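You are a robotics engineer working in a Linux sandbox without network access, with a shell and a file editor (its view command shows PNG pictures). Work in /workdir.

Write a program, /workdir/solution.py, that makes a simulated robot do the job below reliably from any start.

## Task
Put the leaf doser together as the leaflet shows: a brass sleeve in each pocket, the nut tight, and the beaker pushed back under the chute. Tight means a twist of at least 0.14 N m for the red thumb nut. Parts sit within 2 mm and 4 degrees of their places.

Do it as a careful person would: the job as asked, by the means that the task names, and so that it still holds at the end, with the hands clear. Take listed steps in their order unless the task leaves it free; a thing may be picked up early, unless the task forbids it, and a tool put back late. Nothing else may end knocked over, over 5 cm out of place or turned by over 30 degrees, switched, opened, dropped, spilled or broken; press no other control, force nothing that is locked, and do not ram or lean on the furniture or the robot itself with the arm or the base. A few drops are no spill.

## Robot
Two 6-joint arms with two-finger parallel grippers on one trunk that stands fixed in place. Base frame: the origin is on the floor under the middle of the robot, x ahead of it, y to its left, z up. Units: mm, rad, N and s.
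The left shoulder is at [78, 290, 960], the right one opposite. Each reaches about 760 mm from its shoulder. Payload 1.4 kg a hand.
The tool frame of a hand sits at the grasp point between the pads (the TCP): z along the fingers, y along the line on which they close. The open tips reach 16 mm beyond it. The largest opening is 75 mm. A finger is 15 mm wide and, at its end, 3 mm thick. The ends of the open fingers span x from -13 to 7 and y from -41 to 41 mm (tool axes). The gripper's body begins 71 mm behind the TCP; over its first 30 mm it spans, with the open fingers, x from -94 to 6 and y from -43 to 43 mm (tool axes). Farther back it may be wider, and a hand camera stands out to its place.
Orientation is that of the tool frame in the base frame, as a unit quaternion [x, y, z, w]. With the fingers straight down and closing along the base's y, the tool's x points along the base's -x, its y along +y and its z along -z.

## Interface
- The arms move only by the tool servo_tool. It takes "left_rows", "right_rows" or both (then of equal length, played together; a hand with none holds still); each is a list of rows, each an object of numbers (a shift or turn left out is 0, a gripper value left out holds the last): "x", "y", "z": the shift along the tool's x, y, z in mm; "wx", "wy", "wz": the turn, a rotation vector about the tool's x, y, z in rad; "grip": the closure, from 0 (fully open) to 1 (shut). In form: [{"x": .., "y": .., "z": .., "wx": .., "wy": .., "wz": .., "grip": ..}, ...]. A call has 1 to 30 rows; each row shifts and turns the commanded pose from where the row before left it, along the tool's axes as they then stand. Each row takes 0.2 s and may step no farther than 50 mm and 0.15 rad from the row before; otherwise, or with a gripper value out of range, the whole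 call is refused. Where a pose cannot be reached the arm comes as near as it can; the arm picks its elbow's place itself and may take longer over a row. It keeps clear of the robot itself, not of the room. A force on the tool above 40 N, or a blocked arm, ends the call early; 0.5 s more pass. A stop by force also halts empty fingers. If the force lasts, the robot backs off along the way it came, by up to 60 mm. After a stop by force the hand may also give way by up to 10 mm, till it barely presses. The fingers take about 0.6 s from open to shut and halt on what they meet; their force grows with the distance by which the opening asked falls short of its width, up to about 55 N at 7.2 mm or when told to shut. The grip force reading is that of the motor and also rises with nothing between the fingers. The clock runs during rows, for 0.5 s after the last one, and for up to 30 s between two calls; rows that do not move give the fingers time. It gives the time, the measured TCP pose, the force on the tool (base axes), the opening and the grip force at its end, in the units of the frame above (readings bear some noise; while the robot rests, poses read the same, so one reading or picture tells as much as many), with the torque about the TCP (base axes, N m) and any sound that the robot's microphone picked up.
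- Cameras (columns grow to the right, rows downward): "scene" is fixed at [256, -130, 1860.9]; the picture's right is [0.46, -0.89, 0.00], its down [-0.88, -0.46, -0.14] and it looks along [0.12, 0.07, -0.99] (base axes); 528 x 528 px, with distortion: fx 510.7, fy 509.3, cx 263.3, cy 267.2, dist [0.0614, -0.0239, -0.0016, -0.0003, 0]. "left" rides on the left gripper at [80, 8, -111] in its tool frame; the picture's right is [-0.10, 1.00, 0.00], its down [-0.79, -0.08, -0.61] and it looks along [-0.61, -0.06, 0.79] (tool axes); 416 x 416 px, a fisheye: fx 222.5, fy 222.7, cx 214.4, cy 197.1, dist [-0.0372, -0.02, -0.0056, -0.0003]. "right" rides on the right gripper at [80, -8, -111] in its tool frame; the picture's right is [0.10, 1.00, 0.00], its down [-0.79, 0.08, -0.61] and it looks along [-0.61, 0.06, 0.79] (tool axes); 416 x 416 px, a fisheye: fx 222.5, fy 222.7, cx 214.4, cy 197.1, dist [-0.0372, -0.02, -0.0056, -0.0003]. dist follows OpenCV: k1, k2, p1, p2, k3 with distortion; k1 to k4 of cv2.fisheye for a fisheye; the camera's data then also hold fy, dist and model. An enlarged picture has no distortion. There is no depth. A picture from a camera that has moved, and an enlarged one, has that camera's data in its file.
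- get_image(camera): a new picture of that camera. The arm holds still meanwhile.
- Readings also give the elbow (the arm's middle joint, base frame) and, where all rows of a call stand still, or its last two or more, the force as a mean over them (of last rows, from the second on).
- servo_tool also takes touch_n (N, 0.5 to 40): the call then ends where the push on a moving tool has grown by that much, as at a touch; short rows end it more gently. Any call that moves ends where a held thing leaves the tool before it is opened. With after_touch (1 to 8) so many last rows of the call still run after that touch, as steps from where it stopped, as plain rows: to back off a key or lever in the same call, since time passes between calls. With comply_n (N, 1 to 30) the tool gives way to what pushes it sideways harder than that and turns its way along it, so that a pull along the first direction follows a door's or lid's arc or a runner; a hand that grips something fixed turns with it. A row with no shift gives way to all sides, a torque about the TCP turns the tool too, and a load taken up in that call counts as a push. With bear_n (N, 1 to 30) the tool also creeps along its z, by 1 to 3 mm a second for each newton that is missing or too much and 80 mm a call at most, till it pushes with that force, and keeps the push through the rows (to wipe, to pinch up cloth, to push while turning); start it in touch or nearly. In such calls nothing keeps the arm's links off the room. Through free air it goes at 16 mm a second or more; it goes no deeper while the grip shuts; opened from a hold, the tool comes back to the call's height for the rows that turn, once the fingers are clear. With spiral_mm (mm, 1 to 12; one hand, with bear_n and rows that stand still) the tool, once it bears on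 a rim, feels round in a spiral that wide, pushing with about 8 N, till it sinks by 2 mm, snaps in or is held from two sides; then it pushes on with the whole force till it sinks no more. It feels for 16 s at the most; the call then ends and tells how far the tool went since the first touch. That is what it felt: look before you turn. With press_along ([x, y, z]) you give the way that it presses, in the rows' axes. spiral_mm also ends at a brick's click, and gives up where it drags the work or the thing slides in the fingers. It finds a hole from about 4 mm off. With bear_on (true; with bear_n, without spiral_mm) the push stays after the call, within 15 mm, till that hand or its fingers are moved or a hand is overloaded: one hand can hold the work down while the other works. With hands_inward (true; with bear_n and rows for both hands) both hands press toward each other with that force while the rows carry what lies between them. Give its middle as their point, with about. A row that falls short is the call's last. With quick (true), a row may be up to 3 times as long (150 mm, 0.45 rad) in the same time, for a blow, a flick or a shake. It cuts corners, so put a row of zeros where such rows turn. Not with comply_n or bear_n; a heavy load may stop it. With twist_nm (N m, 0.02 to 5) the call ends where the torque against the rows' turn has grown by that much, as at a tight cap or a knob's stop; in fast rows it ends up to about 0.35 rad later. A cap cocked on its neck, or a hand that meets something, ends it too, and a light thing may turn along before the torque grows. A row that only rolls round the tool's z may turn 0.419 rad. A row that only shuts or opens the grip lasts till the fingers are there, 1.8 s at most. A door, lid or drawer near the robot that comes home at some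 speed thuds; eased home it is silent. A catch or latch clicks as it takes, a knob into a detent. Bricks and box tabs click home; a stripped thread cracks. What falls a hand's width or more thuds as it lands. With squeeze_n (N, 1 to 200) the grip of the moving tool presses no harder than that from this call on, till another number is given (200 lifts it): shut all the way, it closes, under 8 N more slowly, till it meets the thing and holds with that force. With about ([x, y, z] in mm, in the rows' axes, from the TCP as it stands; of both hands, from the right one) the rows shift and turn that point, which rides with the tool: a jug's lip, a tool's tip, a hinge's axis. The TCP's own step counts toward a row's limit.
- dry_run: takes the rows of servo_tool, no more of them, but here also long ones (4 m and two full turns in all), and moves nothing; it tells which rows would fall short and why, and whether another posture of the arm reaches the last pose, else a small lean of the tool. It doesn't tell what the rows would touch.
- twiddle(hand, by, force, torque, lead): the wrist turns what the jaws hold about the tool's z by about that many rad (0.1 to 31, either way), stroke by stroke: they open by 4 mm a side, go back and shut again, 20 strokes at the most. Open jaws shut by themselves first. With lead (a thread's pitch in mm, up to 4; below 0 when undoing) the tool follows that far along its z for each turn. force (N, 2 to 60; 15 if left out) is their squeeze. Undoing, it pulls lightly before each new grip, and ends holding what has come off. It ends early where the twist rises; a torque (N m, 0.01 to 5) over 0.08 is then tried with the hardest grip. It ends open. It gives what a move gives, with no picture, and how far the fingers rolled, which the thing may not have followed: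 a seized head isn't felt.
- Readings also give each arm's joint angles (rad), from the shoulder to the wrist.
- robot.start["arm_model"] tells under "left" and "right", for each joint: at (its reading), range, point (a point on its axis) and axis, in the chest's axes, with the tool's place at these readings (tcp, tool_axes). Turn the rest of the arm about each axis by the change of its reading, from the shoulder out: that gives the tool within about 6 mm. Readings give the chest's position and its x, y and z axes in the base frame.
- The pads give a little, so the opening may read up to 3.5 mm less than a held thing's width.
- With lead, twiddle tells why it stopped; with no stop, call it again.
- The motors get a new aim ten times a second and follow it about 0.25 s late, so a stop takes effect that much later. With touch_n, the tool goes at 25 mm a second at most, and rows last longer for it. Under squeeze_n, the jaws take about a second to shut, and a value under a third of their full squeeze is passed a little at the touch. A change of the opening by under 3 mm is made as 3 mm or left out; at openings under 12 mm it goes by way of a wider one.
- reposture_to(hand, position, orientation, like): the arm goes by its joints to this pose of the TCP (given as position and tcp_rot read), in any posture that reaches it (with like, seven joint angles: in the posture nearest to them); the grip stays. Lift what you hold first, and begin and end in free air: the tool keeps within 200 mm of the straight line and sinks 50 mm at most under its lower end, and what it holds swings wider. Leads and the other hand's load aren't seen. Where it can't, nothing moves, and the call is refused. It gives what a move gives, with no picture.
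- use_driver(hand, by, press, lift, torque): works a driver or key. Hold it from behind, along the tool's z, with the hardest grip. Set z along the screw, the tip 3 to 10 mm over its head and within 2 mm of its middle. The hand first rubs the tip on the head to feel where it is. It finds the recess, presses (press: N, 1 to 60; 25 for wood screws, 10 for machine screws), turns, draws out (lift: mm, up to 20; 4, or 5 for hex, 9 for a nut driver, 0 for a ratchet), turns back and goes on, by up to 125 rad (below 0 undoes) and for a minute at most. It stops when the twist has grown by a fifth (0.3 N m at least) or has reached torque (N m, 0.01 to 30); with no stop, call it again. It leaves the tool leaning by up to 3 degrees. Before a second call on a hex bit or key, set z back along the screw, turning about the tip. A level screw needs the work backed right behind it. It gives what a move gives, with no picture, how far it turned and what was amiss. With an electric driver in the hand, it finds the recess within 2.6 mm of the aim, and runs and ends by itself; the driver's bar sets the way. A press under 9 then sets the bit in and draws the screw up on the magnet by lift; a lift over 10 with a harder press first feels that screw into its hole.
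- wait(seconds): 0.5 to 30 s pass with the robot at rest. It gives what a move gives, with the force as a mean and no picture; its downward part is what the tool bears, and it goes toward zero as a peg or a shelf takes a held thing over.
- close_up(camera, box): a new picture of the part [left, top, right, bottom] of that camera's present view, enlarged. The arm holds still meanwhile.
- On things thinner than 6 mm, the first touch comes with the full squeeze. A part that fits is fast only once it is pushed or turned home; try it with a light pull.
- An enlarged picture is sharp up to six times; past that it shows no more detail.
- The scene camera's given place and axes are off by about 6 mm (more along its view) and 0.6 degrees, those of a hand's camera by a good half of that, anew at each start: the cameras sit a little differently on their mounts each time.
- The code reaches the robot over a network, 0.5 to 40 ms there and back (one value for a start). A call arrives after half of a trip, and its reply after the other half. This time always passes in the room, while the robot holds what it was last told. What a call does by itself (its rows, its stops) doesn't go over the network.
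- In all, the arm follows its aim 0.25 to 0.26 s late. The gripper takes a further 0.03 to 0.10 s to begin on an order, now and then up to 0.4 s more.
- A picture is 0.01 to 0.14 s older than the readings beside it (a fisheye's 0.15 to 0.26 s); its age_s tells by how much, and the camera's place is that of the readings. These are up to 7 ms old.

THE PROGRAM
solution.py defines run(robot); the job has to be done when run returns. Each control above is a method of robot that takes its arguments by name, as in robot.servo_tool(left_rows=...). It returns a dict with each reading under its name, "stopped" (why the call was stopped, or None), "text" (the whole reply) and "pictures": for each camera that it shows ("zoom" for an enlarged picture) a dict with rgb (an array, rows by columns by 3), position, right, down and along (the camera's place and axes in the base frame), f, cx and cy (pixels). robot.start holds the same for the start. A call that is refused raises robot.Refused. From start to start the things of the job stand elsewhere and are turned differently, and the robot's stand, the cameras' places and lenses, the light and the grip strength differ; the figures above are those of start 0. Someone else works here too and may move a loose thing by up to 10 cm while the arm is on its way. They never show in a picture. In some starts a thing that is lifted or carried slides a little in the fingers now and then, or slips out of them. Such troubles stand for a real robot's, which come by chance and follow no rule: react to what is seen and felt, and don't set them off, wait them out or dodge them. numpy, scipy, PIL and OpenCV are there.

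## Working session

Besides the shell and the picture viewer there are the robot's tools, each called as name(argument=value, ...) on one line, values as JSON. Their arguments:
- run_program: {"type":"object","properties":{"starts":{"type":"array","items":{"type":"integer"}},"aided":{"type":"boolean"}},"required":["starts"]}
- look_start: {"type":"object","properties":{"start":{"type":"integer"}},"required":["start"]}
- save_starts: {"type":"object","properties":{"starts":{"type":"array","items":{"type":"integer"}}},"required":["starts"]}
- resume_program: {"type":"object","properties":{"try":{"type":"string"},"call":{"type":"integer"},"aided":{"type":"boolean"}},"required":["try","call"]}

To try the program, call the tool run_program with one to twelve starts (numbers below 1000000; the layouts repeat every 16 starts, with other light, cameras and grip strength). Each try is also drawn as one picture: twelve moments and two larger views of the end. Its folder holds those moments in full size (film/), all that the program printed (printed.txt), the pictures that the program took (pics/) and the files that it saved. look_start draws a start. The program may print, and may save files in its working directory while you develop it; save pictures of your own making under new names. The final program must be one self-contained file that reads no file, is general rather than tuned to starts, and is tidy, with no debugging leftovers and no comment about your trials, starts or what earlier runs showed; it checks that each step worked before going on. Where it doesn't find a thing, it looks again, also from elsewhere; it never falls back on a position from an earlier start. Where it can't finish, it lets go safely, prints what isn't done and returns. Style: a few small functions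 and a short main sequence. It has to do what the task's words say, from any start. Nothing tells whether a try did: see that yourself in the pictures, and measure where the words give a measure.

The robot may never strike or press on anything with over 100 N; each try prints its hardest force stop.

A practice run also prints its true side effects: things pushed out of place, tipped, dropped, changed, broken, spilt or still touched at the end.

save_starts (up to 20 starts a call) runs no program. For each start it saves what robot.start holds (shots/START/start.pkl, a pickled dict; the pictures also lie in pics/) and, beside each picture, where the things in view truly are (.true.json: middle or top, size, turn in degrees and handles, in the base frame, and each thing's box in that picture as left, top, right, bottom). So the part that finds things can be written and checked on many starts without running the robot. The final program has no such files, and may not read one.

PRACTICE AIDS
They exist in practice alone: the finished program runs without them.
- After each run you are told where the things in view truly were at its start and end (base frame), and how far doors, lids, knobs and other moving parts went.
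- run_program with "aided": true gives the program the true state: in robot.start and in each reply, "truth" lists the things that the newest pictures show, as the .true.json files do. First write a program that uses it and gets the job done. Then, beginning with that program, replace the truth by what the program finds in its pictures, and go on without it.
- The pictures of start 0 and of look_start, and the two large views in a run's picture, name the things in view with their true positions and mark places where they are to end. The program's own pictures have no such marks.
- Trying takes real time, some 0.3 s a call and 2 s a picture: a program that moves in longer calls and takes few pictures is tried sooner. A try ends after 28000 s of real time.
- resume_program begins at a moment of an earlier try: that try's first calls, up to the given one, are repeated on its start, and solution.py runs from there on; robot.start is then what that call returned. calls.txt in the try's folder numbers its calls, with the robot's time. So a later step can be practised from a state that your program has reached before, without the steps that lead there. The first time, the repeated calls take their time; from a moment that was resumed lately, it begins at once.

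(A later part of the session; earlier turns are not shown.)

```bash
cd /workdir && cat src/b_shapes.py src/f_plan.py
```

```text
# ------------------------------------------------------------------ shapes

class Shape:
    """A rigid thing of turned walls and convex blocks: what shows of it, what it hides, how near it is."""

    def __init__(self, spacing=1.5):
        self.spacing = spacing
        self.points, self.tangents, self.skin = np.zeros((0, 3)), np.zeros((0, 3)), np.zeros((0, 3))
        self.walls, self.holes, self.blocks, self.solids = [], [], [], []

    @cached_property
    def middle(self):
        return (self.points.min(0) + self.points.max(0)) / 2

    @cached_property
    def radius(self):
        return norm(self.points - self.middle, axis=1).max()

    def curve(self, points, tangents):
        self.points, self.tangents = np.vstack([self.points, points]), np.vstack([self.tangents, tangents])
        return self

    def ring(self, r, z, at=(0, 0), arc=(0, TURN)):
        a = np.linspace(*arc, int(r * (arc[1] - arc[0]) / self.spacing) + 6, endpoint=False)
        return self.curve(np.c_[at[X] + r * np.cos(a), at[Y] + r * np.sin(a), 0 * a + z],
                          np.c_[-np.sin(a), np.cos(a), 0 * a])

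    def line(self, *corners):
        for a, b in zip(corners, corners[1:]):
            self.curve(*self.straight(np.array(a, float), np.array(b, float)))
        return self

    def straight(self, a, b):
        count = int(norm(b - a) / self.spacing) + 1
        return a + np.outer((np.arange(count) + .5) / count, b - a), np.tile((b - a) / norm(b - a), (count, 1))

    def wall(self, a, b, at=(0, 0)):
        """The surface of revolution between two (r, z) corners, with points strewn over it."""
        k = np.arange(int((a[0] + b[0]) * norm(np.subtract(a, b)) / (8 * self.spacing ** 2)))
        r, z = (a + np.outer((k + .5) / max(len(k), 1), np.subtract(b, a))).T
        self.skin = np.vstack([self.skin, np.c_[at[X] + r * np.cos(2.4 * k), at[Y] + r * np.sin(2.4 * k), z]])
        self.walls += [(*at, *a, *b)] if a[0] or b[0] else []

    def lathe(self, profile, at=(0, 0), smooth=()):
        """A turned body from its closed (r, z) profile; the corners listed as smooth show no edge."""
        for a, b in zip(profile, profile[1:] + profile[:1]):
            self.wall(a, b, at)
        for i, (r, z) in enumerate(profile):
            if r and i not in smooth:
                self.ring(r, z, at)
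        return self.solid(profile, at)

    def solid(self, profile, at=(0, 0)):
        corners = np.array(profile + [(-r, z) for r, z in profile[::-1]])
        low, size = corners[:, 1].min(), np.ptp(corners, axis=0) + 20
        inside = np.zeros((int(size[1] * 2), int(size[0] * 2)), np.uint8)
        for half in np.split(corners, 2):
            cv2.fillPoly(inside, [np.round((half + (size[0] // 2, 10 - low)) * 2).astype(np.int32)], 1)
        depth, gap = (cv2.distanceTransform(mask, cv2.DIST_L2, 0) / 2 for mask in (inside, 1 - inside))
        self.solids.append((np.array([*at, low - 10]), (gap - depth)[:, int(size[0] // 2) * 2:]))
        return self

    def bore(self, profile, at):
        self.holes.append((*at, *profile[-1]))
        self.holes.append((*at, *profile[0]))
        self.walls += [(*at, *a, *b) for a, b in zip(profile, profile[1:])]
        for r, z in profile:
            self.ring(r, z, at)
        return self

    def block(self, corners):
        self.blocks.append(np.unique(ConvexHull(corners).equations.round(6), axis=0))
        return self

    def box(self, xs, ys, zs, T=np.eye(4), posts=False):
        outline = [(xs[0], ys[0]), (xs[1], ys[0]), (xs[1], ys[1]), (xs[0], ys[1]), (xs[0], ys[0])]
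        low, high = (carry(T, [(*corner, z) for corner in outline]) for z in zs)
        for corners in list(zip(low, high))[:4] if posts else [high]:
            self.line(*corners)
        return self.block(np.vstack([low, high]))

    def plate(self, r, zs):
        """A disc drawn out to an ear, with edges at the given heights."""
        a = np.arccos((r - 14) / PIN)
        c, s = np.cos(a), np.sin(a)
        for z in zs:
            self.ring(r, z, arc=(a, TURN - a)).ring(14, z, (PIN, 0), (-a, a))
            for side in (1, -1):
                self.line((r * c, side * r * s, z), (PIN + 14 * c, side * 14 * s, z))
        low, high = zs[0], zs[-1]
        self.lathe([(0, low), (r, low), (r, high), (0, high)], smooth=(1, 2))
        ear = ((r - 8, 30), (PIN + 14 * c, 14 * s), (PIN + 14, 4))
        return self.block([(x, side * y, z) for x, y in ear for side in (1, -1) for z in (low, high)])

    def edges(self, eye):
        """Points and tangents of the edges and of the silhouette as seen from the eye."""
        found = [(self.points, self.tangents)]
        for x, y, r0, z0, r1, z1 in self.walls:
            if abs(z1 - z0) > 1.4:
                cosine = (r0 + (r1 - r0) * (eye[Z] - z0) / (z1 - z0)) / (np.hypot(eye[X] - x, eye[Y] - y) + 1e-9)
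                for a in (np.arccos(cosine), -np.arccos(cosine)) if abs(cosine) < 1 else ():
                    a += np.arctan2(eye[Y] - y, eye[X] - x)
                    found.append(self.straight(*(np.array([x + r * np.cos(a), y + r * np.sin(a), z])
                                                 for r, z in ((r0, z0), (r1, z1)))))
        return (np.vstack(column) for column in zip(*found))

    @np.errstate(all='ignore')
    def hides(self, points, eye):
        rays = (eye - points) / norm(eye - points, axis=1, keepdims=True)
        hidden = np.zeros(len(points), bool)
        for x, y, r0, z0, r1, z1 in self.walls:
            flat = points[:, :2] - (x, y)
            if z0 == z1:
                t = (z0 - points[:, Z]) / rays[:, Z]
                hit = flat + t[:, None] * rays[:, :2]
                r = np.hypot(*hit.T)
                face = (t > 0.3) & (r > min(r0, r1)) & (r < max(r0, r1))
                for hx, hy, hr, hz in self.holes:
                    face &= hz != z0 or np.hypot(*(hit + (x - hx, y - hy)).T) > hr
                hidden |= face
                continue
            slope = (r1 - r0) / (z1 - z0)
            r, rate = r0 + slope * (points[:, Z] - z0), slope * rays[:, Z]
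            a, b = (rays[:, :2] ** 2).sum(1) - rate ** 2, (flat * rays[:, :2]).sum(1) - r * rate
            root = np.sqrt(b * b - a * ((flat ** 2).sum(1) - r * r))
            for t in ((root - b) / a, (-root - b) / a):
                z = points[:, Z] + t * rays[:, Z]
                hidden |= (t > 0.3) & (z > min(z0, z1)) & (z < max(z0, z1))
        for planes in self.blocks:
            rate = rays @ planes[:, :3].T + 1e-12
            t = -(points @ planes[:, :3].T + planes[:, 3]) / rate
            hidden |= np.where(rate > 0, t, 1e9).min(1) > np.where(rate < 0, t, 0).max(1).clip(0) + 0.3
        return hidden

    def distance(self, points):
        nearest = np.full(points.shape[:-1], 1e3)
        for origin, grid in self.solids:
            r, z = np.hypot(points[..., X] - origin[X], points[..., Y] - origin[Y]), points[..., Z] - origin[Z]
            i, j = (2 * z).round().clip(0, len(grid) - 1), (2 * r).round().clip(0, grid.shape[1] - 1)
            beyond = np.hypot(z - i / 2, r - j / 2)
            nearest = np.minimum(nearest, grid[i.astype(int), j.astype(int)] + (beyond - 0.4).clip(0) * 0.9)
        for planes in self.blocks:
            nearest = np.minimum(nearest, (points @ planes[:, :3].T + planes[:, 3]).max(-1))
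        return nearest


# Measures of the doser, from the point where its spindle's axis meets the board.
PIN, PITCH_CIRCLE, BASE_TOP, DECK_TOP, BOARD, BOARD_TOP = 73, 40, 11.6, 112, 10, 740
BASE_X, BASE_Y, BOARD_X, BOARD_Y = (-114.8, 89.8), (-74.8, 74.8), (-123, 117.5), (-360, 360)
TABLE_X, TABLE_Y = (-172.5, 620), (-670, 630)
POCKETS = spin(Z, angles(5)) @ shift(PITCH_CIRCLE)
FINGER = np.array([(6.6, 14.7, -29.5), (6.3, 7.7, -12), (5.6, 3.1, 15.7), (5.6, 0, 15.7), (-5, 0, 14.3),
                   (-18.3, 0.2, 0.5), (-48.9, 2.15, -34.5), (6.9, 1.7, -29.5), (7, 30, -65), (7, 3, -65), (-65, 3, -65)])


def make_stand():
    stand = Shape(2).plate(63, (100, 107, DECK_TOP))
    stand.bore([(18.6, DECK_TOP), (18.6, 107), (14.8, 107), (14.8, 100)], (-PITCH_CIRCLE, 0))
    stand.lathe([(0, DECK_TOP), (6, DECK_TOP), (6, 153.5), (4.7, 155), (3.8, 155), (3.8, 165.5), (2.9, 167), (0, 167)],
                smooth=(2, 4, 5))
    stand.lathe([(0, DECK_TOP), (9, DECK_TOP), (9, 142.4), (5, 142.4), (5, 155), (2, 160), (0, 160)], (PIN, 0), (4,))
    stand.box(BASE_X, BASE_Y, (0, BASE_TOP)).box((30.4, 65.6), (-17, 17), (BASE_TOP, 100), posts=True)
    for a in (-.87, 0, .87):
        stand.box((22.5, 26.5), (-10.5, 10.5), (BASE_TOP, 23.5), shift(-PITCH_CIRCLE) @ spin(Z, a))
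    return stand


def make_rings():
    rings = Shape(2).lathe([(14.7, 0), (20.6, 0), (20.6, 16), (14.7, 16)], (-77.5, 135))
    return rings.lathe([(15.7, 0), (21.6, 0), (21.6, 20), (15.7, 20)], (47.5, -290))


def make_wheel():
    wheel = Shape().lathe([(6.45, 0), (59.7, 0), (59.7, 30), (12, 30), (12, 41), (11, 42), (6.45, 42)], smooth=(4,))
    for pocket in POCKETS:
        wheel.bore([(15.45, 30), (15.45, 0)], pocket[:2, 3])
    return wheel


def make_cover():
    cover = Shape().plate(62, (0, 12)).bore([(12.5, 12), (12.5, 0)], (0, 0)).bore([(5.6, 12), (5.6, 0)], (PIN, 0))
    return cover.lathe([(16.6, 12), (20, 12), (20, 28), (16.6, 28)], (PITCH_CIRCLE, 0))


def make_leaflet():
    return Shape(6).box((-206, 206), (0, 304), (-3, 0), spin(Z, -TURN / 4) @ spin(X, 1.05)).block(
        [(x, y, z) for x, z in ((4, 0), (190, 0), (150, 255)) for y in (-206, 206)])


def make_fingers(gap):
    fingers = Shape(1)
    for side in (1, -1):
        corners = (FINGER + (0, gap / 2, 0)) * (1, side, 1)
        fingers.line(*corners[:7]).block(corners[1:8]).block(corners[[0, 1, 6, 7, 8, 9, 10]])
    return fingers


def make_hand(side):
    """Spheres round hand and camera, margins included: x, y, z, radius, and the shift in y for each mm of gap."""
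    finger = Shape(7).line(*FINGER[[8, 0, 1, 2, 4, 5, 6, 10]]).line(*FINGER[[3, 7, 9]]).line(*FINGER[[0, 6]]).points
    spheres = [(x, way * y, z, 1 + max(0, -z / 15), way / 2) for x, y, z in [*finger, *FINGER] for way in (1, -1)]
    spheres += [(x, y, z, 13, 0) for x in (-86, -58, -30, -2) for y in (-35, 0, 35) for z in (-79, -95)]
    spheres += [(-44, 0, z, 40, 0) for z in (-115, -140, -166)] + [(x, 0, -135, 18, 0) for x in (5, 30, 55)]
    return np.array(spheres + [(89, 8 * side, -123, 29, 0)])


def union(*shapes):
    whole = Shape(shapes[0].spacing)
    for shape in shapes:
        whole.curve(shape.points, shape.tangents)
        whole.walls, whole.holes = whole.walls + shape.walls, whole.holes + shape.holes
        whole.blocks, whole.solids = whole.blocks + shape.blocks, whole.solids + shape.solids
    return whole


SHAPES = {
    'stand': make_stand(),
    'board': Shape(6).box(BOARD_X, BOARD_Y, (-BOARD, 0)),
    'rings': make_rings(),
    'table': Shape(20).box(TABLE_X, TABLE_Y, (-BOARD - 30, -BOARD)),
    'leaflet': make_leaflet(),
    'robot': Shape(50).box((-150, 105), (-420, 420), (0, 900)).box((-150, 80), (-130, 130), (900, 1500)),
    'chute': Shape(1).lathe([(9.3, 0), (11.3, 0), (14.2, 8), (14.2, 34), (18, 34), (18, 39), (12.3, 39), (12.3, 8)],
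                            smooth=(2, 7)),
    'wheel': make_wheel(),
    'sleeve': Shape(1).lathe([(12.3, 0), (14, 0), (14.9, 2.5), (14.9, 27.5), (14, 30), (12.3, 30)], smooth=(2, 3)),
    'cover': make_cover(),
    'nut': Shape(1).lathe([(4, 0), (15, 0), (15, 3), (8.8, 3), (8.8, 19), (15.2, 19), (15.2, 31), (4, 32)]),
    'hopper': Shape(2).lathe([(12.5, 0), (14.4, 0), (15.7, 3), (15.7, 36.5), (40, 73), (40, 115), (38.4, 115),
                              (38.4, 73.5), (12.5, 37)], smooth=(2, 3, 4, 7, 8)),
    'lid': Shape().lathe([(0, 0), (34, 0), (37, 7.7), (41, 7.7), (41, 10), (40.3, 12), (9, 12), (9, 26.5), (7.5, 28),
                          (0, 28)], smooth=(4, 7)),
    'beaker': Shape(1).lathe([(0, 0), (21.5, 0), (21.5, 42), (19.9, 42), (19.9, 2), (0, 2)]),
}
SHAPES['stand and board'] = union(SHAPES['stand'], SHAPES['board'], SHAPES['rings'])
# ---------------------------------------------------------------- planning

PAD = np.array([-1.5, 0, 8])
DOWN = spin(Y, np.pi)
# Where a part is held: x and y of the spot, the height of the fingers' lowest point, the width, the pitches (degrees).
HOLDS = {
    'sleeve': [(0, 0, 13, 29.8, range(-130, 131, 10))],
    'chute': [(0, 0, 27.5, 36, range(-130, 131, 10))],
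    'wheel': [(0, 0, 32, 24, range(0, 61, 6))],
    'cover': [(PITCH_CIRCLE, 0, 15, 40, range(0, 61, 6))],
    'nut': [(0, 0, 19, 30.4, range(-130, 131, 10))],
    'hopper': [(0, 39.2, 98, 3, range(-60, 66, 6)), (0, -39.2, 98, 3, range(-60, 66, 6)),
               (0, 0, 14, 31.4, [*range(-120, -59, 10), *range(80, 121, 10)])],
    'lid': [(0, 0, 15, 18, range(-30, 76, 5))],
    'beaker': [(0, 0, 24, 43, range(-130, 131, 10))],
}
# How far above its seat a part is clear of the doser, where the close fit begins, and where it is let go.
DEPTHS = {'chute': (39, 33, 13), 'wheel': (55, 43, 0), 'sleeve': (30, 30, 19), 'cover': (25, 12, 0), 'nut': (12, 12, 10),
          'hopper': (16, 16, 3), 'lid': (8, 8, 0), 'beaker': (0, 0, 0)}


def symmetries(kind):
    turns = spin(Z, angles({'cover': 1, 'wheel': 5}.get(kind, 36)))
    return np.concatenate([turns, turns @ shift(z=30) @ spin(X, np.pi)]) if kind == 'sleeve' else turns


def grasps(kind):
    """The tool's poses on a part, the gap at which to come, and how awkward each is."""
    found = []
    for x, y, foot, width, pitches in HOLDS[kind]:
        for pitch, yaw in product(np.radians(pitches), {'cover': angles(36), 'wheel': angles(35)[:7]}.get(kind, [0])):
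            z = foot + 7.7 * abs(np.cos(pitch)) + 7.1 * abs(np.sin(pitch))
            T = shift(x, y, z) @ spin(Z, yaw) @ spin(Y, -pitch) @ DOWN @ shift(*-PAD)
            found.append((T, min(width + 22, FULL_GAP), 0.6 * (pitch - 0.3) ** 2))
    return [np.array(column) for column in zip(*found)]


def way_back(kind, T):
    """The line along which the hand comes to a part and leaves it."""
    return -BACK_OFF * T[..., :3, Z] if kind == 'hopper' else np.zeros_like(T[..., :3, Z]) + (0, 0, BACK_OFF)


def effort(arm, tools, gaps, backs, things, margin=0.07):
    """What it costs to work at each tool pose and to come there from tool + back; infinite where it can't be done."""
    costs, k = np.zeros(len(tools)), np.arange(len(tools))
    gaps, backs = gaps + costs, backs + costs[:, None]
    for share in (0, 1, 0.4):
        q = arm.joints_for(shift(*share * backs[k].T) @ tools[k])
        k, q = k[slack(q) > margin], q[slack(q) > margin]
        room = arm.clearances(q, gaps[k], things)
        costs[k] += np.exp(-slack(q) / 0.12) + 0.05 * q[:, 0] ** 2 + 0.01 * np.exp(-room.clip(0) / 6) @ (1 + arm.radii)
        k = k[room.min(1) > 0]
    return np.where(np.isin(np.arange(len(tools)), k), costs, np.inf)


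def options(arms, kind, poses, things, lift=0):
    """For each arm and grasp, the least effort over poses that are alike, and which pose that is."""
    holds, gaps, _ = grasps(kind)
    tools = (poses[:, None] @ holds).reshape(-1, 4, 4)
    backs = way_back(kind, tools) if not lift else lift * UP
    costs = np.array([effort(arm, tools, np.tile(gaps, len(poses)), backs, things) for arm in arms])
    costs = costs.reshape(len(arms), len(poses), -1)
    return costs.min(1), costs.argmin(1)


def stages(arms, bench, part):
    """Poses in which the part can be set down in between, on free and level places."""
    spots, radius = bench.spots(30), part.shape.radius
    level = [bench.level(spots + offset) == spots[:, Z] for offset in (spin(Z, angles(12)) @ shift(radius + 20))[:, :3, 3]]
    room = np.min([thing.distance(spots + 12 * UP) for thing in bench.things(part) if thing.kind not in TOPS], 0)
    faults = 1000 * ~np.all(level, 0) + 10 * (radius + 25 - room).clip(0) - room.clip(0, 120)
    best = {np.argmin(faults + abs(norm(spots[:, :2] - (60, 300 * arm.side), axis=1) - reach))
            for arm, reach in product(arms, (280, 400, 520))}
    return [shift(*spots[k]) @ T for k in best for T in rests(part.kind) if tilt(T) < 2.2]


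def plan(arms, bench, part, seats):
    """The first leg of the easiest way to a seat: arm, tool pose, gap, and where to set the part down if not there."""
    kind, others, alike = part.kind, bench.things(part), symmetries(part.kind)
    holds, gaps, awkward = grasps(kind)
    clear, _, release = DEPTHS[kind]
    start, which = options(arms, kind, part.pose @ alike, bench.things())
    goal = options(arms, kind, shift(z=release) @ seats, others, clear - release + RUN_UP)[0] + awkward
    first, stage = start + goal, None
    if not np.isfinite(first.min()):
        places = stages(arms, bench, part)
        middle = np.array([options(arms, kind, T @ alike, others + [Thing(kind, T)])[0] for T in places])
        last = (middle + goal).min((1, 2))
        last = np.minimum(last, [2 + ((one + middle).min((1, 2)) + last).min() for one in middle])
        best = np.argmin((start + middle).min((1, 2)) + last)
        first, stage = start + middle[best] + last[best], places[best]
    if not np.isfinite(first.min()):
        raise Trouble(f'no way to take the {kind}')
    a, g = np.unravel_index(first.argmin(), first.shape)
    part.pose = part.pose @ alike[which[a, g]]
    return arms[a], holds[g], gaps[g], stage
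```

```bash
cd /workdir && cat src/c_vision.py src/d_world.py
```

```text
# ------------------------------------------------------------------ vision

RANDOM = np.random.default_rng(0)


def camera_pose(picture):
    T = shift(*picture['position'])
    T[:3, :3] = Rotation.from_matrix(np.c_[picture['right'], picture['down'], picture['along']]).as_matrix()
    return T


def raw_pixels(lens, points):
    """Where points in a camera's frame lie in its plain, distorted picture."""
    K = np.array([[lens['f'], 0, lens['cx']], [0, lens['fy'], lens['cy']], [0, 0, 1.]])
    model = cv2.fisheye if lens['model'] == 'fisheye' else cv2
    points = np.c_[points[:, :2], points[:, Z].clip(1)]
    return model.projectPoints(points[None], np.zeros(3), np.zeros(3), K, np.array(lens['dist'], float))[0].reshape(-1, 2)


class View:
    """An enlarged picture and its gradients."""

    def __init__(self, picture):
        self.rgb, self.f, self.centre = picture['rgb'], picture['f'], np.array([picture['cx'], picture['cy']])
        self.size = np.array(self.rgb.shape[1::-1])
        red, green, blue = cv2.split(cv2.GaussianBlur(np.sqrt(self.rgb.astype(np.float32) / 255 + 0.02), (0, 0), 1))
        channels = np.dstack([(red + green + blue) / 3, 1.5 * (red - green), 0.6 * (red + green) - 1.2 * blue])
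        self.gx, self.gy = (cv2.Sobel(channels, cv2.CV_32F, dx, 1 - dx, scale=1 / 8) for dx in (1, 0))
        self.maps = {}

    def pixels(self, points):
        return self.f * points[:, :2] / points[:, 2:].clip(1) + self.centre

    def shows(self, points):
        u = self.pixels(points)
        return (points[:, Z] > 15) & (u > 3).all(1) & (u < self.size - 4).all(1)

    def edge_maps(self, cell):
        """Coarse maps of edge strength, one for each of twelve directions."""
        if cell not in self.maps:
            xx, xy, yy = ((a * b).sum(2) for a, b in ((self.gx, self.gx), (self.gx, self.gy), (self.gy, self.gy)))
            maps = []
            for c, s in zip(np.cos(angles(24)[:12]).tolist(), np.sin(angles(24)[:12]).tolist()):
                across = abs(c * c * xx + 2 * c * s * xy + s * s * yy)
                strength = (np.sqrt(across) - 2 * np.sqrt(abs(xx + yy - across)) - 0.002).clip(0)
                strength = cv2.dilate(strength / (strength + 0.008), np.ones((cell | 1, cell | 1), np.uint8))
                maps.append(cv2.GaussianBlur(strength, (0, 0), 0.6 * cell)[::cell, ::cell])
            self.maps[cell] = np.array(maps) - 0.7 * cv2.GaussianBlur(np.mean(maps, 0), (0, 0), 3)
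        return self.maps[cell]

    def peaks(self, u, normals, span):
        """Offsets and strengths of the four best edges along each normal."""
        offsets = np.arange(-span, span + .1, 0.5)
        at = (u[:, None] + normals[:, None] * offsets[:, None]).astype(np.float32)
        gx, gy = (cv2.remap(g, at, None, cv2.INTER_LINEAR) for g in (self.gx, self.gy))
        nx, ny = normals.T[..., None, None]
        across, along = norm(gx * nx + gy * ny, axis=2), norm(gx * ny - gy * nx, axis=2)
        a, b, c = across[:, :-2], across[:, 1:-1], across[:, 2:]
        strength = (b - 1.5 * along[:, 1:-1] - 0.002).clip(0) * ((b > a) & (b >= c))
        exact = offsets[1:-1] + np.clip(0.25 * (a - c) / np.minimum(a - 2 * b + c, -1e-9), -1, 1)
        best = np.argsort(-strength, 1)[:, :4]
        exact, strength = np.take_along_axis(exact, best, 1), np.take_along_axis(strength, best, 1)
        return exact, strength / (strength + 0.01)


def mosaic(whole, tiles):
    """One picture, as sharp as the tiles, of the part of the whole picture that they cover."""
    f = np.median([tile['f'] for tile in tiles])
    boxes = np.array([(np.array([(0, 0), tile['rgb'].shape[1::-1]]) - (tile['cx'], tile['cy'])) * f / tile['f']
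                      for tile in tiles])
    centre, size = -boxes.min((0, 1)), tuple(np.ptp(boxes, axis=(0, 1)).astype(int))

    def warp(picture, image):
        k = f / picture['f']
        return cv2.warpAffine(image.astype(np.float32), np.c_[k * np.eye(2), centre - k * np.array(
            [picture['cx'], picture['cy']])], size, borderValue=0)
    rgb = warp(whole, whole['rgb'])
    for tile in tiles:
        part, covered = warp(tile, tile['rgb']), warp(tile, np.ones(tile['rgb'].shape[:2])) > 0.999
        rgb[covered] = part[covered] * np.median((rgb[covered][::9] + 1) / (part[covered][::9] + 1))
    return dict(rgb=rgb, f=f, cx=centre[X], cy=centre[Y])


def outline(view, shape, C, covers=(), most=400):
    """The edge samples that show of a shape at pose C in the camera: points, pixels, normals."""
    points, tangents = shape.edges(inv(C)[:3, 3])
    k = np.flatnonzero(view.shows(carry(C, points)))
    k = k[::len(k) // (2 * most) + 1]
    for other, T in [(shape, C), *covers]:
        k = k[~other.hides(carry(inv(T) @ C, points[k]), inv(T)[:3, 3])]
    u = view.pixels(carry(C, points[k]))
    along = view.pixels(carry(C, points[k] + 0.1 * tangents[k])) - u
    length = norm(along, axis=1) + 1e-9
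    even = np.flatnonzero(np.diff(np.floor(np.cumsum(np.minimum(1, length * 12 * C[Z, 3] / view.f))), prepend=0))
    even = even[np.unique(u[even] // 2.5 @ (1, 4096), return_index=True)[1]]
    return points[k][even], u[even], (along[:, ::-1] * (-1, 1) / length[:, None])[even]


def agreement(view, shape, C, covers):
    """The share of the outline that the picture bears out, with weight on its weakest direction."""
    _, u, normals = outline(view, shape, C, covers)
    if len(u) < 10:
        return 0
    offsets, strengths = view.peaks(u, normals, 3)
    support = (strengths * np.exp(-0.5 * (offsets / 1.2) ** 2)).max(1)
    ways = (normals @ [np.cos(angles(16)[:8]), np.sin(angles(16)[:8])]) ** 4
    return (support.sum() / (len(u) + 10) + (support @ ways / (ways.sum(0) + 4)).min()) / 2


def skin_pixels(view, shape, C, covers=(), most=60):
    points = carry(C, shape.skin[::len(shape.skin) // (2 * most) + 1])
    points = points[view.shows(points)]
    for other, T in [(shape, C), *covers]:
        points = points[~other.hides(carry(inv(T), points), inv(T)[:3, 3])]
    return view.pixels(points)


def gather(maps, u, cell, half):
    """The sum of each map at its pixel, for all shifts of up to half cells."""
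    total = np.zeros((2 * half + 1, 2 * half + 1), np.float32)
    for grid, (x, y) in zip(maps, (np.round(u / cell).astype(int) - half).tolist()):
        window = grid[max(y, 0):y + 2 * half + 1, max(x, 0):x + 2 * half + 1]
        total[max(-y, 0):, max(-x, 0):][:len(window), :window.shape[1]] += window
    return total


def slide(view, shape, C, reach, cell, covers=(), colour=None):
    """Shifts the outline by up to reach pixels: the best score, and the ray to the shape's middle there."""
    _, u, normals = outline(view, shape, C, covers, 160)
    half, maps = int(reach / cell) + 1, view.edge_maps(cell)
    ways = np.round(np.arctan2(normals[:, Y], normals[:, X]) / np.pi * 12).astype(int) % 12
    scores = gather([maps[way] for way in ways], u, cell, half) / (len(u) + 10)
    if colour is not None:
        u = skin_pixels(view, shape, C, covers, 30)
        scores *= np.minimum(1, 2 * gather([colour[::cell, ::cell]] * len(u), u, cell, half) / (len(u) + 1))
    ray = carry(C, shape.middle)[0]
    offset = np.array(np.unravel_index(scores.argmax(), scores.shape)[::-1]) - half
    return scores.max(), ray + np.r_[offset * cell * ray[Z] / view.f, 0]


def refine(views, shape, C, prior, info, covers, stages=((12, 30), (6, 12), (4, 1))):
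    """Draws a pose onto the edges near it: the pose, what the pictures tell of it, and its score."""
    for span, starts in stages:
        rows = []
        for view in views:
            points, u, normals = outline(view, shape, C, covers)
            if len(u) > 5:
                depth = carry(C, points)[:, 2:]
                pull = np.c_[normals * view.f, ((view.centre - u) * normals).sum(1)] / depth @ C[:3, :3]
                rows.append((np.c_[pull, np.cross(points, pull)], *view.peaks(u, normals, span)))
        if not rows:
            return C, 0 * info, 0
        J, offsets, strengths = (np.vstack(column) for column in zip(*rows))
        error, squares = between(prior, C), (J[:, :, None] * J[:, None]).reshape(-1, 36)
        x = RANDOM.normal(size=(starts, 6)) @ np.linalg.cholesky(inv(J.T @ J / len(J) * (7 / span) ** 2 + info)).T
        x[0] = 0
        for sigma in np.r_[np.geomspace(span / 4, 0.9, 7), [0.9] * 3]:
            support = strengths * np.exp(-0.5 * ((offsets - (x @ J.T)[..., None]) / sigma) ** 2)
            weights = 1 / (support.sum(2) + 0.3) / (8 * sigma ** 2)
            H = (weights * support.sum(2) @ squares).reshape(-1, 6, 6)
            x = np.linalg.solve(H + info, (weights * (support * offsets).sum(2) @ J - info @ error)[..., None])[..., 0]
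        scores = support.max(2).sum(1) / (len(J) + 10)
        best = np.argmax(scores - 0.004 * ((x + error) @ info * (x + error)).sum(1))
        C = C @ step(x[best])
    return C, H[best], scores[best]


def fit(views, shape, prior, doubt, covers=()):
    """The pose in the camera that suits the pictures and a prior with the covariance doubt."""
    info, root = inv(doubt), np.linalg.cholesky(doubt)
    guesses = [prior @ step(root @ x) for x in RANDOM.normal(size=(14, 6))]
    reach = 4 * np.std([views[0].pixels(carry(C, shape.middle))[0] for C in guesses], axis=0).max()
    starts = [prior]
    if reach > 12:
        slid = [(*slide(views[0], shape, C, min(reach, 200), 3 if reach < 70 else 5, covers), C)
                for C in [prior] + guesses]
        starts += [swing(carry(C, shape.middle)[0], ray) @ C for _, ray, C in sorted(slid, key=lambda s: -s[0])[:3]]
    fits = [refine(views, shape, C, prior, info, covers) for C in starts]
    return max(fits, key=lambda one: one[2] - 0.004 * between(prior, one[0]) @ info @ between(prior, one[0]))
# ------------------------------------------------------------- the bench

# Hue (degrees), saturation and value of each part, once the board is balanced to BOARD_COLOUR.
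BOARD_COLOUR = np.array([130, 96, 74])
COLOURS = {
    'lid': ((200, 245), (.25, 1), (.1, 9)), 'wheel': ((-60, 300), (0, .36), (.6, 9)),
    'cover': ((-60, 300), (0, .2), (.25, 1.5)), 'nut': ((-15, 11), (.45, 1), (.1, 9)),
    'beaker': ((33, 55), (.52, 1), (.2, 9)), 'hopper': ((-60, 60), (0, .42), (0, 9)),
    'chute': ((9, 26), (.55, 1), (.08, 9)), 'sleeve': ((23, 42), (.56, 1), (.08, 9)),
}
TOPS = ('table', 'board')
FAIR = 0.36
COUNTS = dict.fromkeys(COLOURS, 1) | {'sleeve': len(POCKETS)}
# The two (r, z) corners on which a part lies when it has fallen over.
FLANKS = {'sleeve': ((14.9, 0), (14.9, 30)), 'chute': ((14.2, 8), (16, 34)), 'nut': ((15, 0), (15.2, 31)),
          'hopper': ((15.7, 3), (40, 73)), 'beaker': ((21.5, 0), (21.5, 42))}


def lying(kind):
    (r0, z0), (r1, z1) = FLANKS[kind]
    T = spin(Y, np.arctan2(z1 - z0, r1 - r0)) @ shift(-r0, 0, -z0)
    return shift(-carry(T, SHAPES[kind].middle)[0, X]) @ T


def rests(kind):
    """The ways in which a part may rest on a level top."""
    yaws = {'wheel': angles(30)[:6], 'cover': angles(36)}.get(kind, [0])
    found = list(spin(Z, yaws) @ shift(-SHAPES[kind].middle[X]))
    if kind in FLANKS:
        found += list(spin(Z, angles(24)[:12 if kind == 'sleeve' else 24]) @ lying(kind))
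        found += [shift(z=2 * SHAPES[kind].middle[Z]) @ spin(X, np.pi)] * (kind != 'sleeve')
    return found


class Thing:
    def __init__(self, kind, pose):
        self.kind, self.shape, self.pose = kind, SHAPES[kind], pose
        self.mounted = False

    @property
    def middle(self):
        return carry(self.pose, self.shape.middle)[0]

    def doubt(self, across, up, lean, yaw):
        """A covariance in the thing's own axes, from sigmas in the room's axes about its middle."""
        R = self.pose[:3, :3].T
        A = np.block([[R, np.cross(np.eye(3), self.shape.middle) @ R], [0 * R, R]])
        return A @ spread(across, across, up, lean, lean, yaw) @ A.T

    @property
    def points(self):
        return carry(self.pose, self.shape.points)

    def distance(self, points):
        return self.shape.distance(carry(inv(self.pose), points))


class Sight:
    """An enlarged picture, where it was taken from, and what stands in front of the bench in it."""

    def __init__(self, view, camera, covers=(), slop=0):
        self.view, self.camera, self.covers = view, camera, list(covers)
        self.doubt = spread(*[slop] * 3, *[slop / 300] * 3)

    def covered_by(self, things, target):
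        """The shapes, with their poses in the camera, that may hide some of the target."""
        def in_front(thing):
            a, b = thing.middle - self.camera[:3, 3], target.middle - self.camera[:3, 3]
            aside = norm(a - b * np.clip(a @ b / (b @ b), 0, 1))
            return thing.kind not in ('table', 'board', 'rings', 'robot') and aside < thing.shape.radius + target.shape.radius
        return self.covers + [(thing.shape, inv(self.camera) @ thing.pose) for thing in things
                              if thing is not target and thing.kind not in target.kind and in_front(thing)]

    def colours(self, board):
        points = carry(inv(self.camera) @ board.pose, [
            (x, y, 0) for x in range(-110, 110, 15) for y in range(-350, 350, 15) if abs(y) > 90])
        x, y = self.view.pixels(points[self.view.shows(points)]).astype(int).T
        gain = BOARD_COLOUR / np.median(self.view.rgb[y, x] + 1., 0) if len(x) > 20 else 1.2
        hsv = cv2.cvtColor(cv2.GaussianBlur(np.float32(self.view.rgb * gain / 255), (0, 0), 1), cv2.COLOR_RGB2HSV)
        hsv[..., 0] = (hsv[..., 0] + 60) % 360 - 60
        return hsv


class Bench:
    """The table with all that is known to be on it."""

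    def __init__(self, pose):
        self.pose = pose
        self.stand, self.board, self.table = (Thing(kind, pose) for kind in ('stand', 'board', 'table'))
        self.fixtures = [self.stand, self.board, self.table, Thing('rings', pose), Thing('robot', np.eye(4))]
        self.parts = []

    def things(self, but=None):
        return [thing for thing in self.fixtures + self.parts if thing is not but]

    def all(self, kind):
        return [part for part in self.parts if part.kind == kind]

    def loose(self, kind):
        return [part for part in self.all(kind) if not part.mounted]

    def level(self, points):
        """The height of the top below each point."""
        x, y, _ = carry(inv(self.pose), points).T

        def over(xs, ys):
            return (x > xs[0]) & (x < xs[1]) & (y > ys[0]) & (y < ys[1])
        return BOARD_TOP + np.select([over(BASE_X, BASE_Y), over(BOARD_X, BOARD_Y), over(TABLE_X, TABLE_Y)],
                                     [BASE_TOP, 0, -BOARD], -BOARD - 0.5)

    def footing(self, part):
        """The heights of the tops on which a part may bear."""
        points = part.points
        feet = points[points[:, Z] < points[:, Z].min() + (10 if tilt(part.pose) < 1 else 3)][::4]
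        return np.unique([self.level(feet + (x, y, 0)) for x in (-2, 2) for y in (-2, 2)])

    def doubt(self, part, across):
        flat = len(self.footing(part)) == 1
        return part.doubt(across, *((0.7, 0.005 if tilt(part.pose) < 1 else 0.05) if flat else (5, 0.15)), 0.12)

    def spots(self, spacing):
        points = carry(self.pose, [(x, y, 0) for x in np.arange(TABLE_X[0] + 20, 330, spacing)
                                   for y in np.arange(TABLE_Y[0] + 60, TABLE_Y[1] - 30, spacing)])
        return np.c_[points[:, :2], self.level(points)]

    def candidates(self, sight, kind, mask, spots):
        """Rough poses at which edges and colour speak for the part, the best first."""
        view, camera, shape, found = sight.view, sight.camera, SHAPES[kind], []
        for spot in spots:
            ray = carry(inv(camera), spot + (0, 0, shape.middle[Z]))
            scale, (x, y) = view.f / ray[0, Z], view.pixels(ray)[0].astype(int)
            wide = int(scale * (50 + shape.radius / 2))
            if not view.shows(ray)[0] or mask[max(y - wide, 0):y + wide, max(x - wide, 0):x + wide].sum() < 0.3 * (
                    scale * shape.radius) ** 2:
                continue
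            for T in shift(*spot) @ rests(kind):
                score, ray = slide(view, shape, inv(camera) @ T, 45 * scale, 3, (), mask)
                ray, middle = camera[:3, :3] @ ray, carry(T, shape.middle)[0]
                lift = self.level(camera[:3, 3] + ray * (middle[Z] - camera[Z, 3]) / ray[Z])[0] - spot[Z]
                found.append((score, shift(*(camera[:3, 3] + ray * (middle[Z] + lift - camera[Z, 3]) / ray[Z]
                                             - middle)) @ T))
        return sorted(found, key=lambda pair: -pair[0])

    def fits_in(self, part):
        """Whether the part is on the table and clear of all else that is known."""
        points = carry(part.pose, part.shape.skin[::5])
        return self.table.distance(np.r_[part.middle[:2], BOARD_TOP - 25])[0] < 8 and all(
            np.mean(other.distance(points) < 1) < 0.25 and norm(other.middle - part.middle) > 20
            for other in self.things(part) if other.kind not in TOPS)

    def settle(self, part, eye):
        """Moves a part along the line of sight until it bears on the top."""
        ray, points = (part.middle - eye) / norm(part.middle - eye), part.points[::3]

        def misfit(t):
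            return abs((points[:, Z] + t * ray[Z] - self.level(points + t * ray)).min()) + 0.05 * abs(t)
        part.pose = shift(*ray * min(np.arange(-25, 25), key=misfit)) @ part.pose

    def judge(self, sight, part, mask):
        """Fits a rough pose to the picture and scores it; a fallen part needs the better evidence."""
        covers = sight.covered_by(self.things(), part)
        for _ in range(2):
            C = fit([sight.view], part.shape, inv(sight.camera) @ part.pose, self.doubt(part, 2) + sight.doubt, covers)[0]
            part.pose = sight.camera @ C
            if len(self.footing(part)) == 1:
                break
            self.settle(part, sight.camera[:3, 3])
        x, y = skin_pixels(sight.view, part.shape, C, covers).astype(int).T
        colour = min(1, (3 if part.kind == 'hopper' else 2) * mask[y, x].sum() / (len(x) + 3))
        return agreement(sight.view, part.shape, C, covers) * colour * (0.75 if tilt(part.pose) > 2.2 else 1)

    def in_plain_view(self, sight, part):
        C, covers = inv(sight.camera) @ part.pose, sight.covered_by(self.things(), part)
        return sight.view.shows(carry(C, part.shape.points)).all() and (
            len(skin_pixels(sight.view, part.shape, C, covers)) > 0.7 * len(skin_pixels(sight.view, part.shape, C)))

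    def search(self, sight, kind, mask, hints):
        """The parts of a kind that the picture shows and that are not known yet, the surest first."""
        for thing in self.parts + self.fixtures[5:]:
            corners = carry(inv(sight.camera) @ thing.pose, thing.shape.points)
            if corners[:, Z].min() > 15:
                cv2.fillConvexPoly(mask, cv2.convexHull(sight.view.pixels(corners).astype(np.int32)), 0)
        judged = [(self.judge(sight, part, mask), part) for part in hints]
        most = len(hints) + 4 + 5 * (COUNTS[kind] - len(self.all(kind)))
        for rough, T in self.candidates(sight, kind, mask, self.spots(70 if sight.camera[Z, 3] > 1300 else 45)):
            part = Thing(kind, T)
            near = [other for _, other in judged[len(hints):] if norm(other.middle - part.middle) < 15]
            if rough > 0.1 and len(judged) < most and len(near) < 4 and self.fits_in(part):
                if all(norm(other.pose[:3, Z] - T[:3, Z]) > 0.3 or kind in ('wheel', 'cover') for other in near):
                    judged.append((self.judge(sight, part, mask), part))
        self.judged[kind] = judged
        return [part for score, part in sorted(judged, key=lambda pair: -pair[0]) if score > FAIR]

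    def update(self, sight, target=None):
        """Checks the loose parts against a picture and adds the missing ones that it shows; the target is sought anew."""
        hsv, added = sight.colours(self.board), []
        self.judged = {}
        for kind in COUNTS:
            mask = cv2.inRange(hsv, *np.array(COLOURS[kind], np.float32).T.copy()) / np.float32(255)
            doubted = [part for part in self.loose(kind) if part is target or (
                self.in_plain_view(sight, part) and self.judge(sight, Thing(kind, part.pose), mask) < FAIR)]
            self.parts = [part for part in self.parts if part not in doubted]
            if len(self.all(kind)) < COUNTS[kind]:
                found = self.search(sight, kind, mask, [Thing(kind, part.pose) for part in doubted])
                for part in found + [part for part in doubted if part is not target]:
                    if len(self.all(kind)) < COUNTS[kind] and self.fits_in(part):
                        self.parts.append(part)
                        added += [part] * (part in found)
        return added


def locate(sight, shape, poses, reach, cell):
    """Of these poses, each shifted level by up to reach pixels, the one that the picture shows best."""
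    def tried(T):
        C = inv(sight.camera) @ T
        score, ray = slide(sight.view, shape, C, reach, cell)
        ray, middle = sight.camera[:3, :3] @ ray, carry(T, shape.middle)[0]
        return score, shift(*(sight.camera[:3, 3] + ray * (middle[Z] - sight.camera[Z, 3]) / ray[Z] - middle)) @ T
    return max(map(tried, poses), key=lambda pair: pair[0])[1]
```

```bash
cd /workdir && cat dev/hook.py dev/x_job.py dev/lag.py dev/fm.py dev/build.sh dev/cfg.txt; ls runs | tail -8; ls runs/022_start13 | head -30
```

```text
import sys, pickle, os, time; sys.path.insert(0,'/workdir/dev')
np.set_printoptions(precision=1,suppress=True,linewidth=200)
cv2.setNumThreads(1)
class Spy:
    def __init__(s,robot): s.r=robot; s.start=robot.start; s.Refused=robot.Refused; s.n=0; s.log=[]
    def __getattr__(s,name):
        if name.startswith('__'): raise AttributeError(name)
        def f(**kw):
            r=getattr(s.r,name)(**kw); s.n+=1; DEV['n']=s.n
            s.log.append((s.n,name,kw,{k:v for k,v in r.items() if k not in('pictures','arm_model')}|{'cam':camera_pose(p) for p in r.get('pictures',{}).values()}))
            if r.get('stopped'): say('STOP',r['stopped'])
            return r
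        return f
DEV=dict(n=0,k=0,out=[],t=time.process_time())
def say(*a):
    with open('log.txt','a') as f: print('%3d'%DEV['n'],*a,file=f)
def six(e): return np.r_[e[:3],np.degrees(e[3:])]
_fit,_agree=fit,agreement
def fit(views,shape,prior,doubt,covers=()):
    r=_fit(views,shape,prior,doubt,covers); DEV['fit']=(views,shape,prior,doubt,covers,r); return r
def shot(tag):
    views,shape,prior,doubt,covers,(C,H,q)=DEV['fit']; a=_agree(views[0],shape,C,covers); DEV['k']+=1
    say('  fit',tag,'%.2f'%a,six(between(prior,C)),'sd',six(np.sqrt(np.diag(doubt))),'->',six(np.sqrt(np.diag(inv(H+inv(doubt))))))
    os.makedirs('fits',exist_ok=True); name='fits/%03d_%03d_%s'%(DEV['n'],DEV['k'],tag.replace(' ','_'))
    v=views[-1]; im=np.clip(v.rgb,0,255).astype(np.uint8).copy()
    for x,y in outline(v,shape,C,covers,200)[1]: cv2.circle(im,(int(x*16),int(y*16)),12,(0,255,0),-1,cv2.LINE_AA,4)
    cv2.putText(im,'%d %s %.2f'%(DEV['n'],tag,a),(4,18),0,.6,(255,255,0),2,cv2.LINE_AA); cv2.imwrite(name+'.jpg',im[...,::-1])
    names={id(s):k for k,s in SHAPES.items()}
    pickle.dump(dict(views=[dict(jpg=cv2.imencode('.png',np.clip(v.rgb,0,255).astype(np.uint8))[1],f=v.f,cx=v.centre[0],cy=v.centre[1]) for v in views],kind=names.get(id(shape),'fingers'),prior=prior,doubt=doubt,C=C,H=H,covers=[(names.get(id(s),'fingers'),T) for s,T in covers],**DEV.get('arm',{})),open(name+'.pkl','wb'))
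def _wrap(name,tag):
    f=getattr(Arm,name)
    def g(self,*a,**k):
        DEV['arm']=dict(side=self.side,q=self.q,gap=self.gap,mount=self.mount,aim=self.aim,held=self.held and self.held.kind)
        t=tag(self,*a)
        try: return f(self,*a,**k)
        finally: shot(self.name[0]+' '+t)
    setattr(Arm,name,g)
_wrap('measure',lambda s,v,t,*a:t.kind[:6]); _wrap('measure_grasp',lambda s,*a:'held '+s.held.kind); _wrap('find_fingers',lambda s:'fingers')
def freeze(obj,path):
    class P(pickle.Pickler):
        def persistent_id(s,o):
            if isinstance(o,Spy): return 'ROBOT'
            if isinstance(o,Shape): return next((k for k,v in SHAPES.items() if v is o),None)
            if isinstance(o,type) and o.__name__ in globals() and globals()[o.__name__] is o: return 'class '+o.__name__
            if isinstance(o,View): return 'view'
    P(open(path,'wb')).dump(obj)
def thaw(path,robot=None):
    class U(pickle.Unpickler):
        def persistent_load(s,k): return robot if k=='ROBOT' else None if k=='view' else globals()[k[6:]] if k.startswith('class ') else SHAPES[k]
    return U(open(path,'rb')).load()

_app=Arm.approach
def _approach(self,goal,back,free=True):
    _app(self,goal,back,free); say('  app',(self.tool-goal)[:3,3],'q',(self.q-self.joints_for(goal))*1000,'F',self.reply[self.name+'_contact_force'])
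Arm.approach=_approach

def describe(p): return '%s %s tilt %.0f az %.0f'%(p.kind,p.middle.round(),np.degrees(tilt(p.pose)),np.degrees(np.arctan2(p.pose[1,2],p.pose[0,2])))
_update=Bench.update
def _upd(self,sight,target=None):
    t=time.process_time(); before=[(p.kind,p.pose,p.mounted,p is target) for p in self.parts]; r=_update(self,sight,target); DEV['k']+=1
    sc={id(p):s for j in self.judged.values() for s,p in j}
    say('update %.0fs'%(time.process_time()-t),target and describe(target),'->','; '.join(describe(p)+' %.2f'%sc[id(p)] for p in r),'missing',[k for k in COUNTS if len(self.all(k))<COUNTS[k]]); self.judged=None
    os.makedirs('fits',exist_ok=True); name='fits/%03d_%03d_update'%(DEV['n'],DEV['k']); v=sight.view; im=np.clip(v.rgb,0,255).astype(np.uint8).copy()
    pickle.dump(dict(png=cv2.imencode('.png',im)[1],f=v.f,cx=v.centre[0],cy=v.centre[1],camera=sight.camera,covers=[T for s,T in sight.covers],before=before,bench=self.pose,leaflet=self.fixtures[-1].pose),open(name+'.pkl','wb'))
    for p in self.parts:
        for x,y in outline(v,p.shape,inv(sight.camera)@p.pose,(),120)[1]: cv2.circle(im,(int(x*16),int(y*16)),12,(0,255,0) if p in r else (0,255,255),-1,cv2.LINE_AA,4)
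    cv2.putText(im,'%d'%DEV['n'],(4,18),0,.6,(255,255,0),2,cv2.LINE_AA); cv2.imwrite(name+'.jpg',im[...,::-1]); return r
Bench.update=_upd
_plan=plan
def plan(arms,bench,part,seats):
    t=time.process_time(); arm,hold,gap,stage=r=_plan(arms,bench,part,seats)
    say('plan',arm.name,'pitch %.0f'%np.degrees(np.arccos(-hold[2,2])),'gap',gap,'stage',stage is not None and describe(Thing(part.kind,stage)),'%.0fs'%(time.process_time()-t)); return r
_take=take
def take(arm,bench,part,hold,gap):
    _take(arm,bench,part,hold,gap); say('taken',arm.gap,six(between(hold,inv(arm.grasp))))
def print(*a,**k):
    import builtins
    builtins.print(*a,**k)
    if not k and DEV['n']: say('PRINT',*a)
def run(robot):
    robot=Spy(robot); cfg=eval(open('/workdir/dev/cfg.txt').read()); steps=['chute','wheel']+['sleeve']*5+['cover','nut','tighten','hopper','lid','beaker','push']
    try:
        if robot.start.get('time_s',1)>0:
            DEV['n']=robot.n=cfg['call']; folder='/workdir/runs/'+cfg['run']
            robot.start=pickle.load(open(folder+'/start.pkl','rb')); cell,done=thaw(folder+'/state%d.pkl'%cfg['call'],robot)
            for arm in cell.arms: arm.hand=make_hand(arm.side)
        else:
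            cell,done=Cell(robot),0; cell.get_ready()
        pickle.dump(robot.start,open('start.pkl','wb'))
        for kind in steps[done:cfg['until']]:
            freeze((cell,done),'state%d.pkl'%robot.n); say('=====',kind,done,'%.0f'%time.process_time()); done+=1
            if kind=='tighten': tighten(cell.arms,cell.bench)
            elif kind=='push': push_beaker(cell.arms,cell.bench)
            else: mount(cell,kind)
        freeze((cell,done),'state%d.pkl'%robot.n)
        for arm in cell.arms: arm.park()
    finally:
        pickle.dump(robot.log,open('log.pkl','wb'))
exec(open('/workdir/dev/sol.py').read()); exec(open('/workdir/dev/hook.py').read())
import glob
def chain(start,parts):
    class R: pass
    R.start=pickle.load(open(start,'rb')); L=[]
    for run,last in parts: L+=[l for l in pickle.load(open(f'/workdir/runs/{run}/log.pkl','rb')) if l[0]<=last]
    out=[]; arms=[]; arms+=[Arm(R,n,arms) for n in SIDES]
    for n,nm,kw,r in L:
        if nm!='servo_tool': continue
        a=arms['right_rows' in kw]; name=a.name
        A=[solve(a.side,a.aim)]; q0=a.q
        for row in kw[name+'_rows']: a.aim=a.aim@step(np.array([row.get(k,0) for k in ('x','y','z','wx','wy','wz')])); A.append(solve(a.side,a.aim))
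        for b in arms: b.note(r)
        out.append(dict(n=n,side=a.side,A=np.array(A),q0=q0,q=a.q,grip=r[name+'_gripper_force'],stopped=r['stopped'],kw=set(kw),run=parts[0][0],t=r['time_s']))
    return out
if __name__=='__main__':
    run=sys.argv[1]; D=chain(f'/workdir/runs/{run}/start.pkl',((run,9999),))
    for d in D:
        if any(int(a)<=d['n']<=int(b) for a,b in zip(sys.argv[2::2],sys.argv[3::2])):
            T=links(d['side'],d['q'])[-1]
            print(d['n'],len(d['A']),'dq',(d['q']-d['q0'])*1000,'aim-q',(d['A'][-1]-d['q'])*1000,'daim',(d['A'][-1]-d['A'][0])*1000,T[:3,3],'STOP'*bool(d['stopped']))
import sys,glob,cv2,numpy as np
# fm.py run from to [size] : montage of fit overlays
run,a,b=sys.argv[1],int(sys.argv[2]),int(sys.argv[3]); size=int(sys.argv[4]) if len(sys.argv)>4 else 300; pat=sys.argv[5] if len(sys.argv)>5 else ''
F=[f for r in sorted(glob.glob('/workdir/runs/'+run)) for f in sorted(glob.glob(r+'/fits/*%s*.jpg'%pat)) if a<=int(f.split('/')[-1].split('_')[0])<=b]
n=min(len(F),1500//size); I=[cv2.resize(cv2.imread(f),(size,size),interpolation=cv2.INTER_AREA) for f in F[:n*(1300//size)]]; I+=[0*I[0]]*(-len(I)%n)
cv2.imwrite('/workdir/pics/a.png',np.vstack([np.hstack(I[i:i+n]) for i in range(0,len(I),n)])); print(len(F))
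#!/bin/bash
# usage: build.sh [extra dev file]  -> solution.py ; always also dev/sol.py
cd /workdir
python3 - "$@" <<'P'
import glob,sys
src='\n\n\n'.join(open(f).read().strip('\n') for f in sorted(glob.glob('src/[a-z]_*.py')))+'\n'
open('dev/sol.py','w').write(src)
if len(sys.argv)>1:
    open('solution.py','w').write(src+''.join('\n\n'+open(f).read() for f in sys.argv[1:] if f!='final'))
P
dict(until=99)
016_start13
017_start13
018_start13
019_start13
020_start13
021_start13
022_start13
022_start15
calls.txt
film
film.png
fits
log.pkl
log.txt
pics
printed.txt
solution.py
start.pkl
state108.pkl
state134.pkl
state156.pkl
state192.pkl
state225.pkl
state36.pkl
state56.pkl
state79.pkl
```

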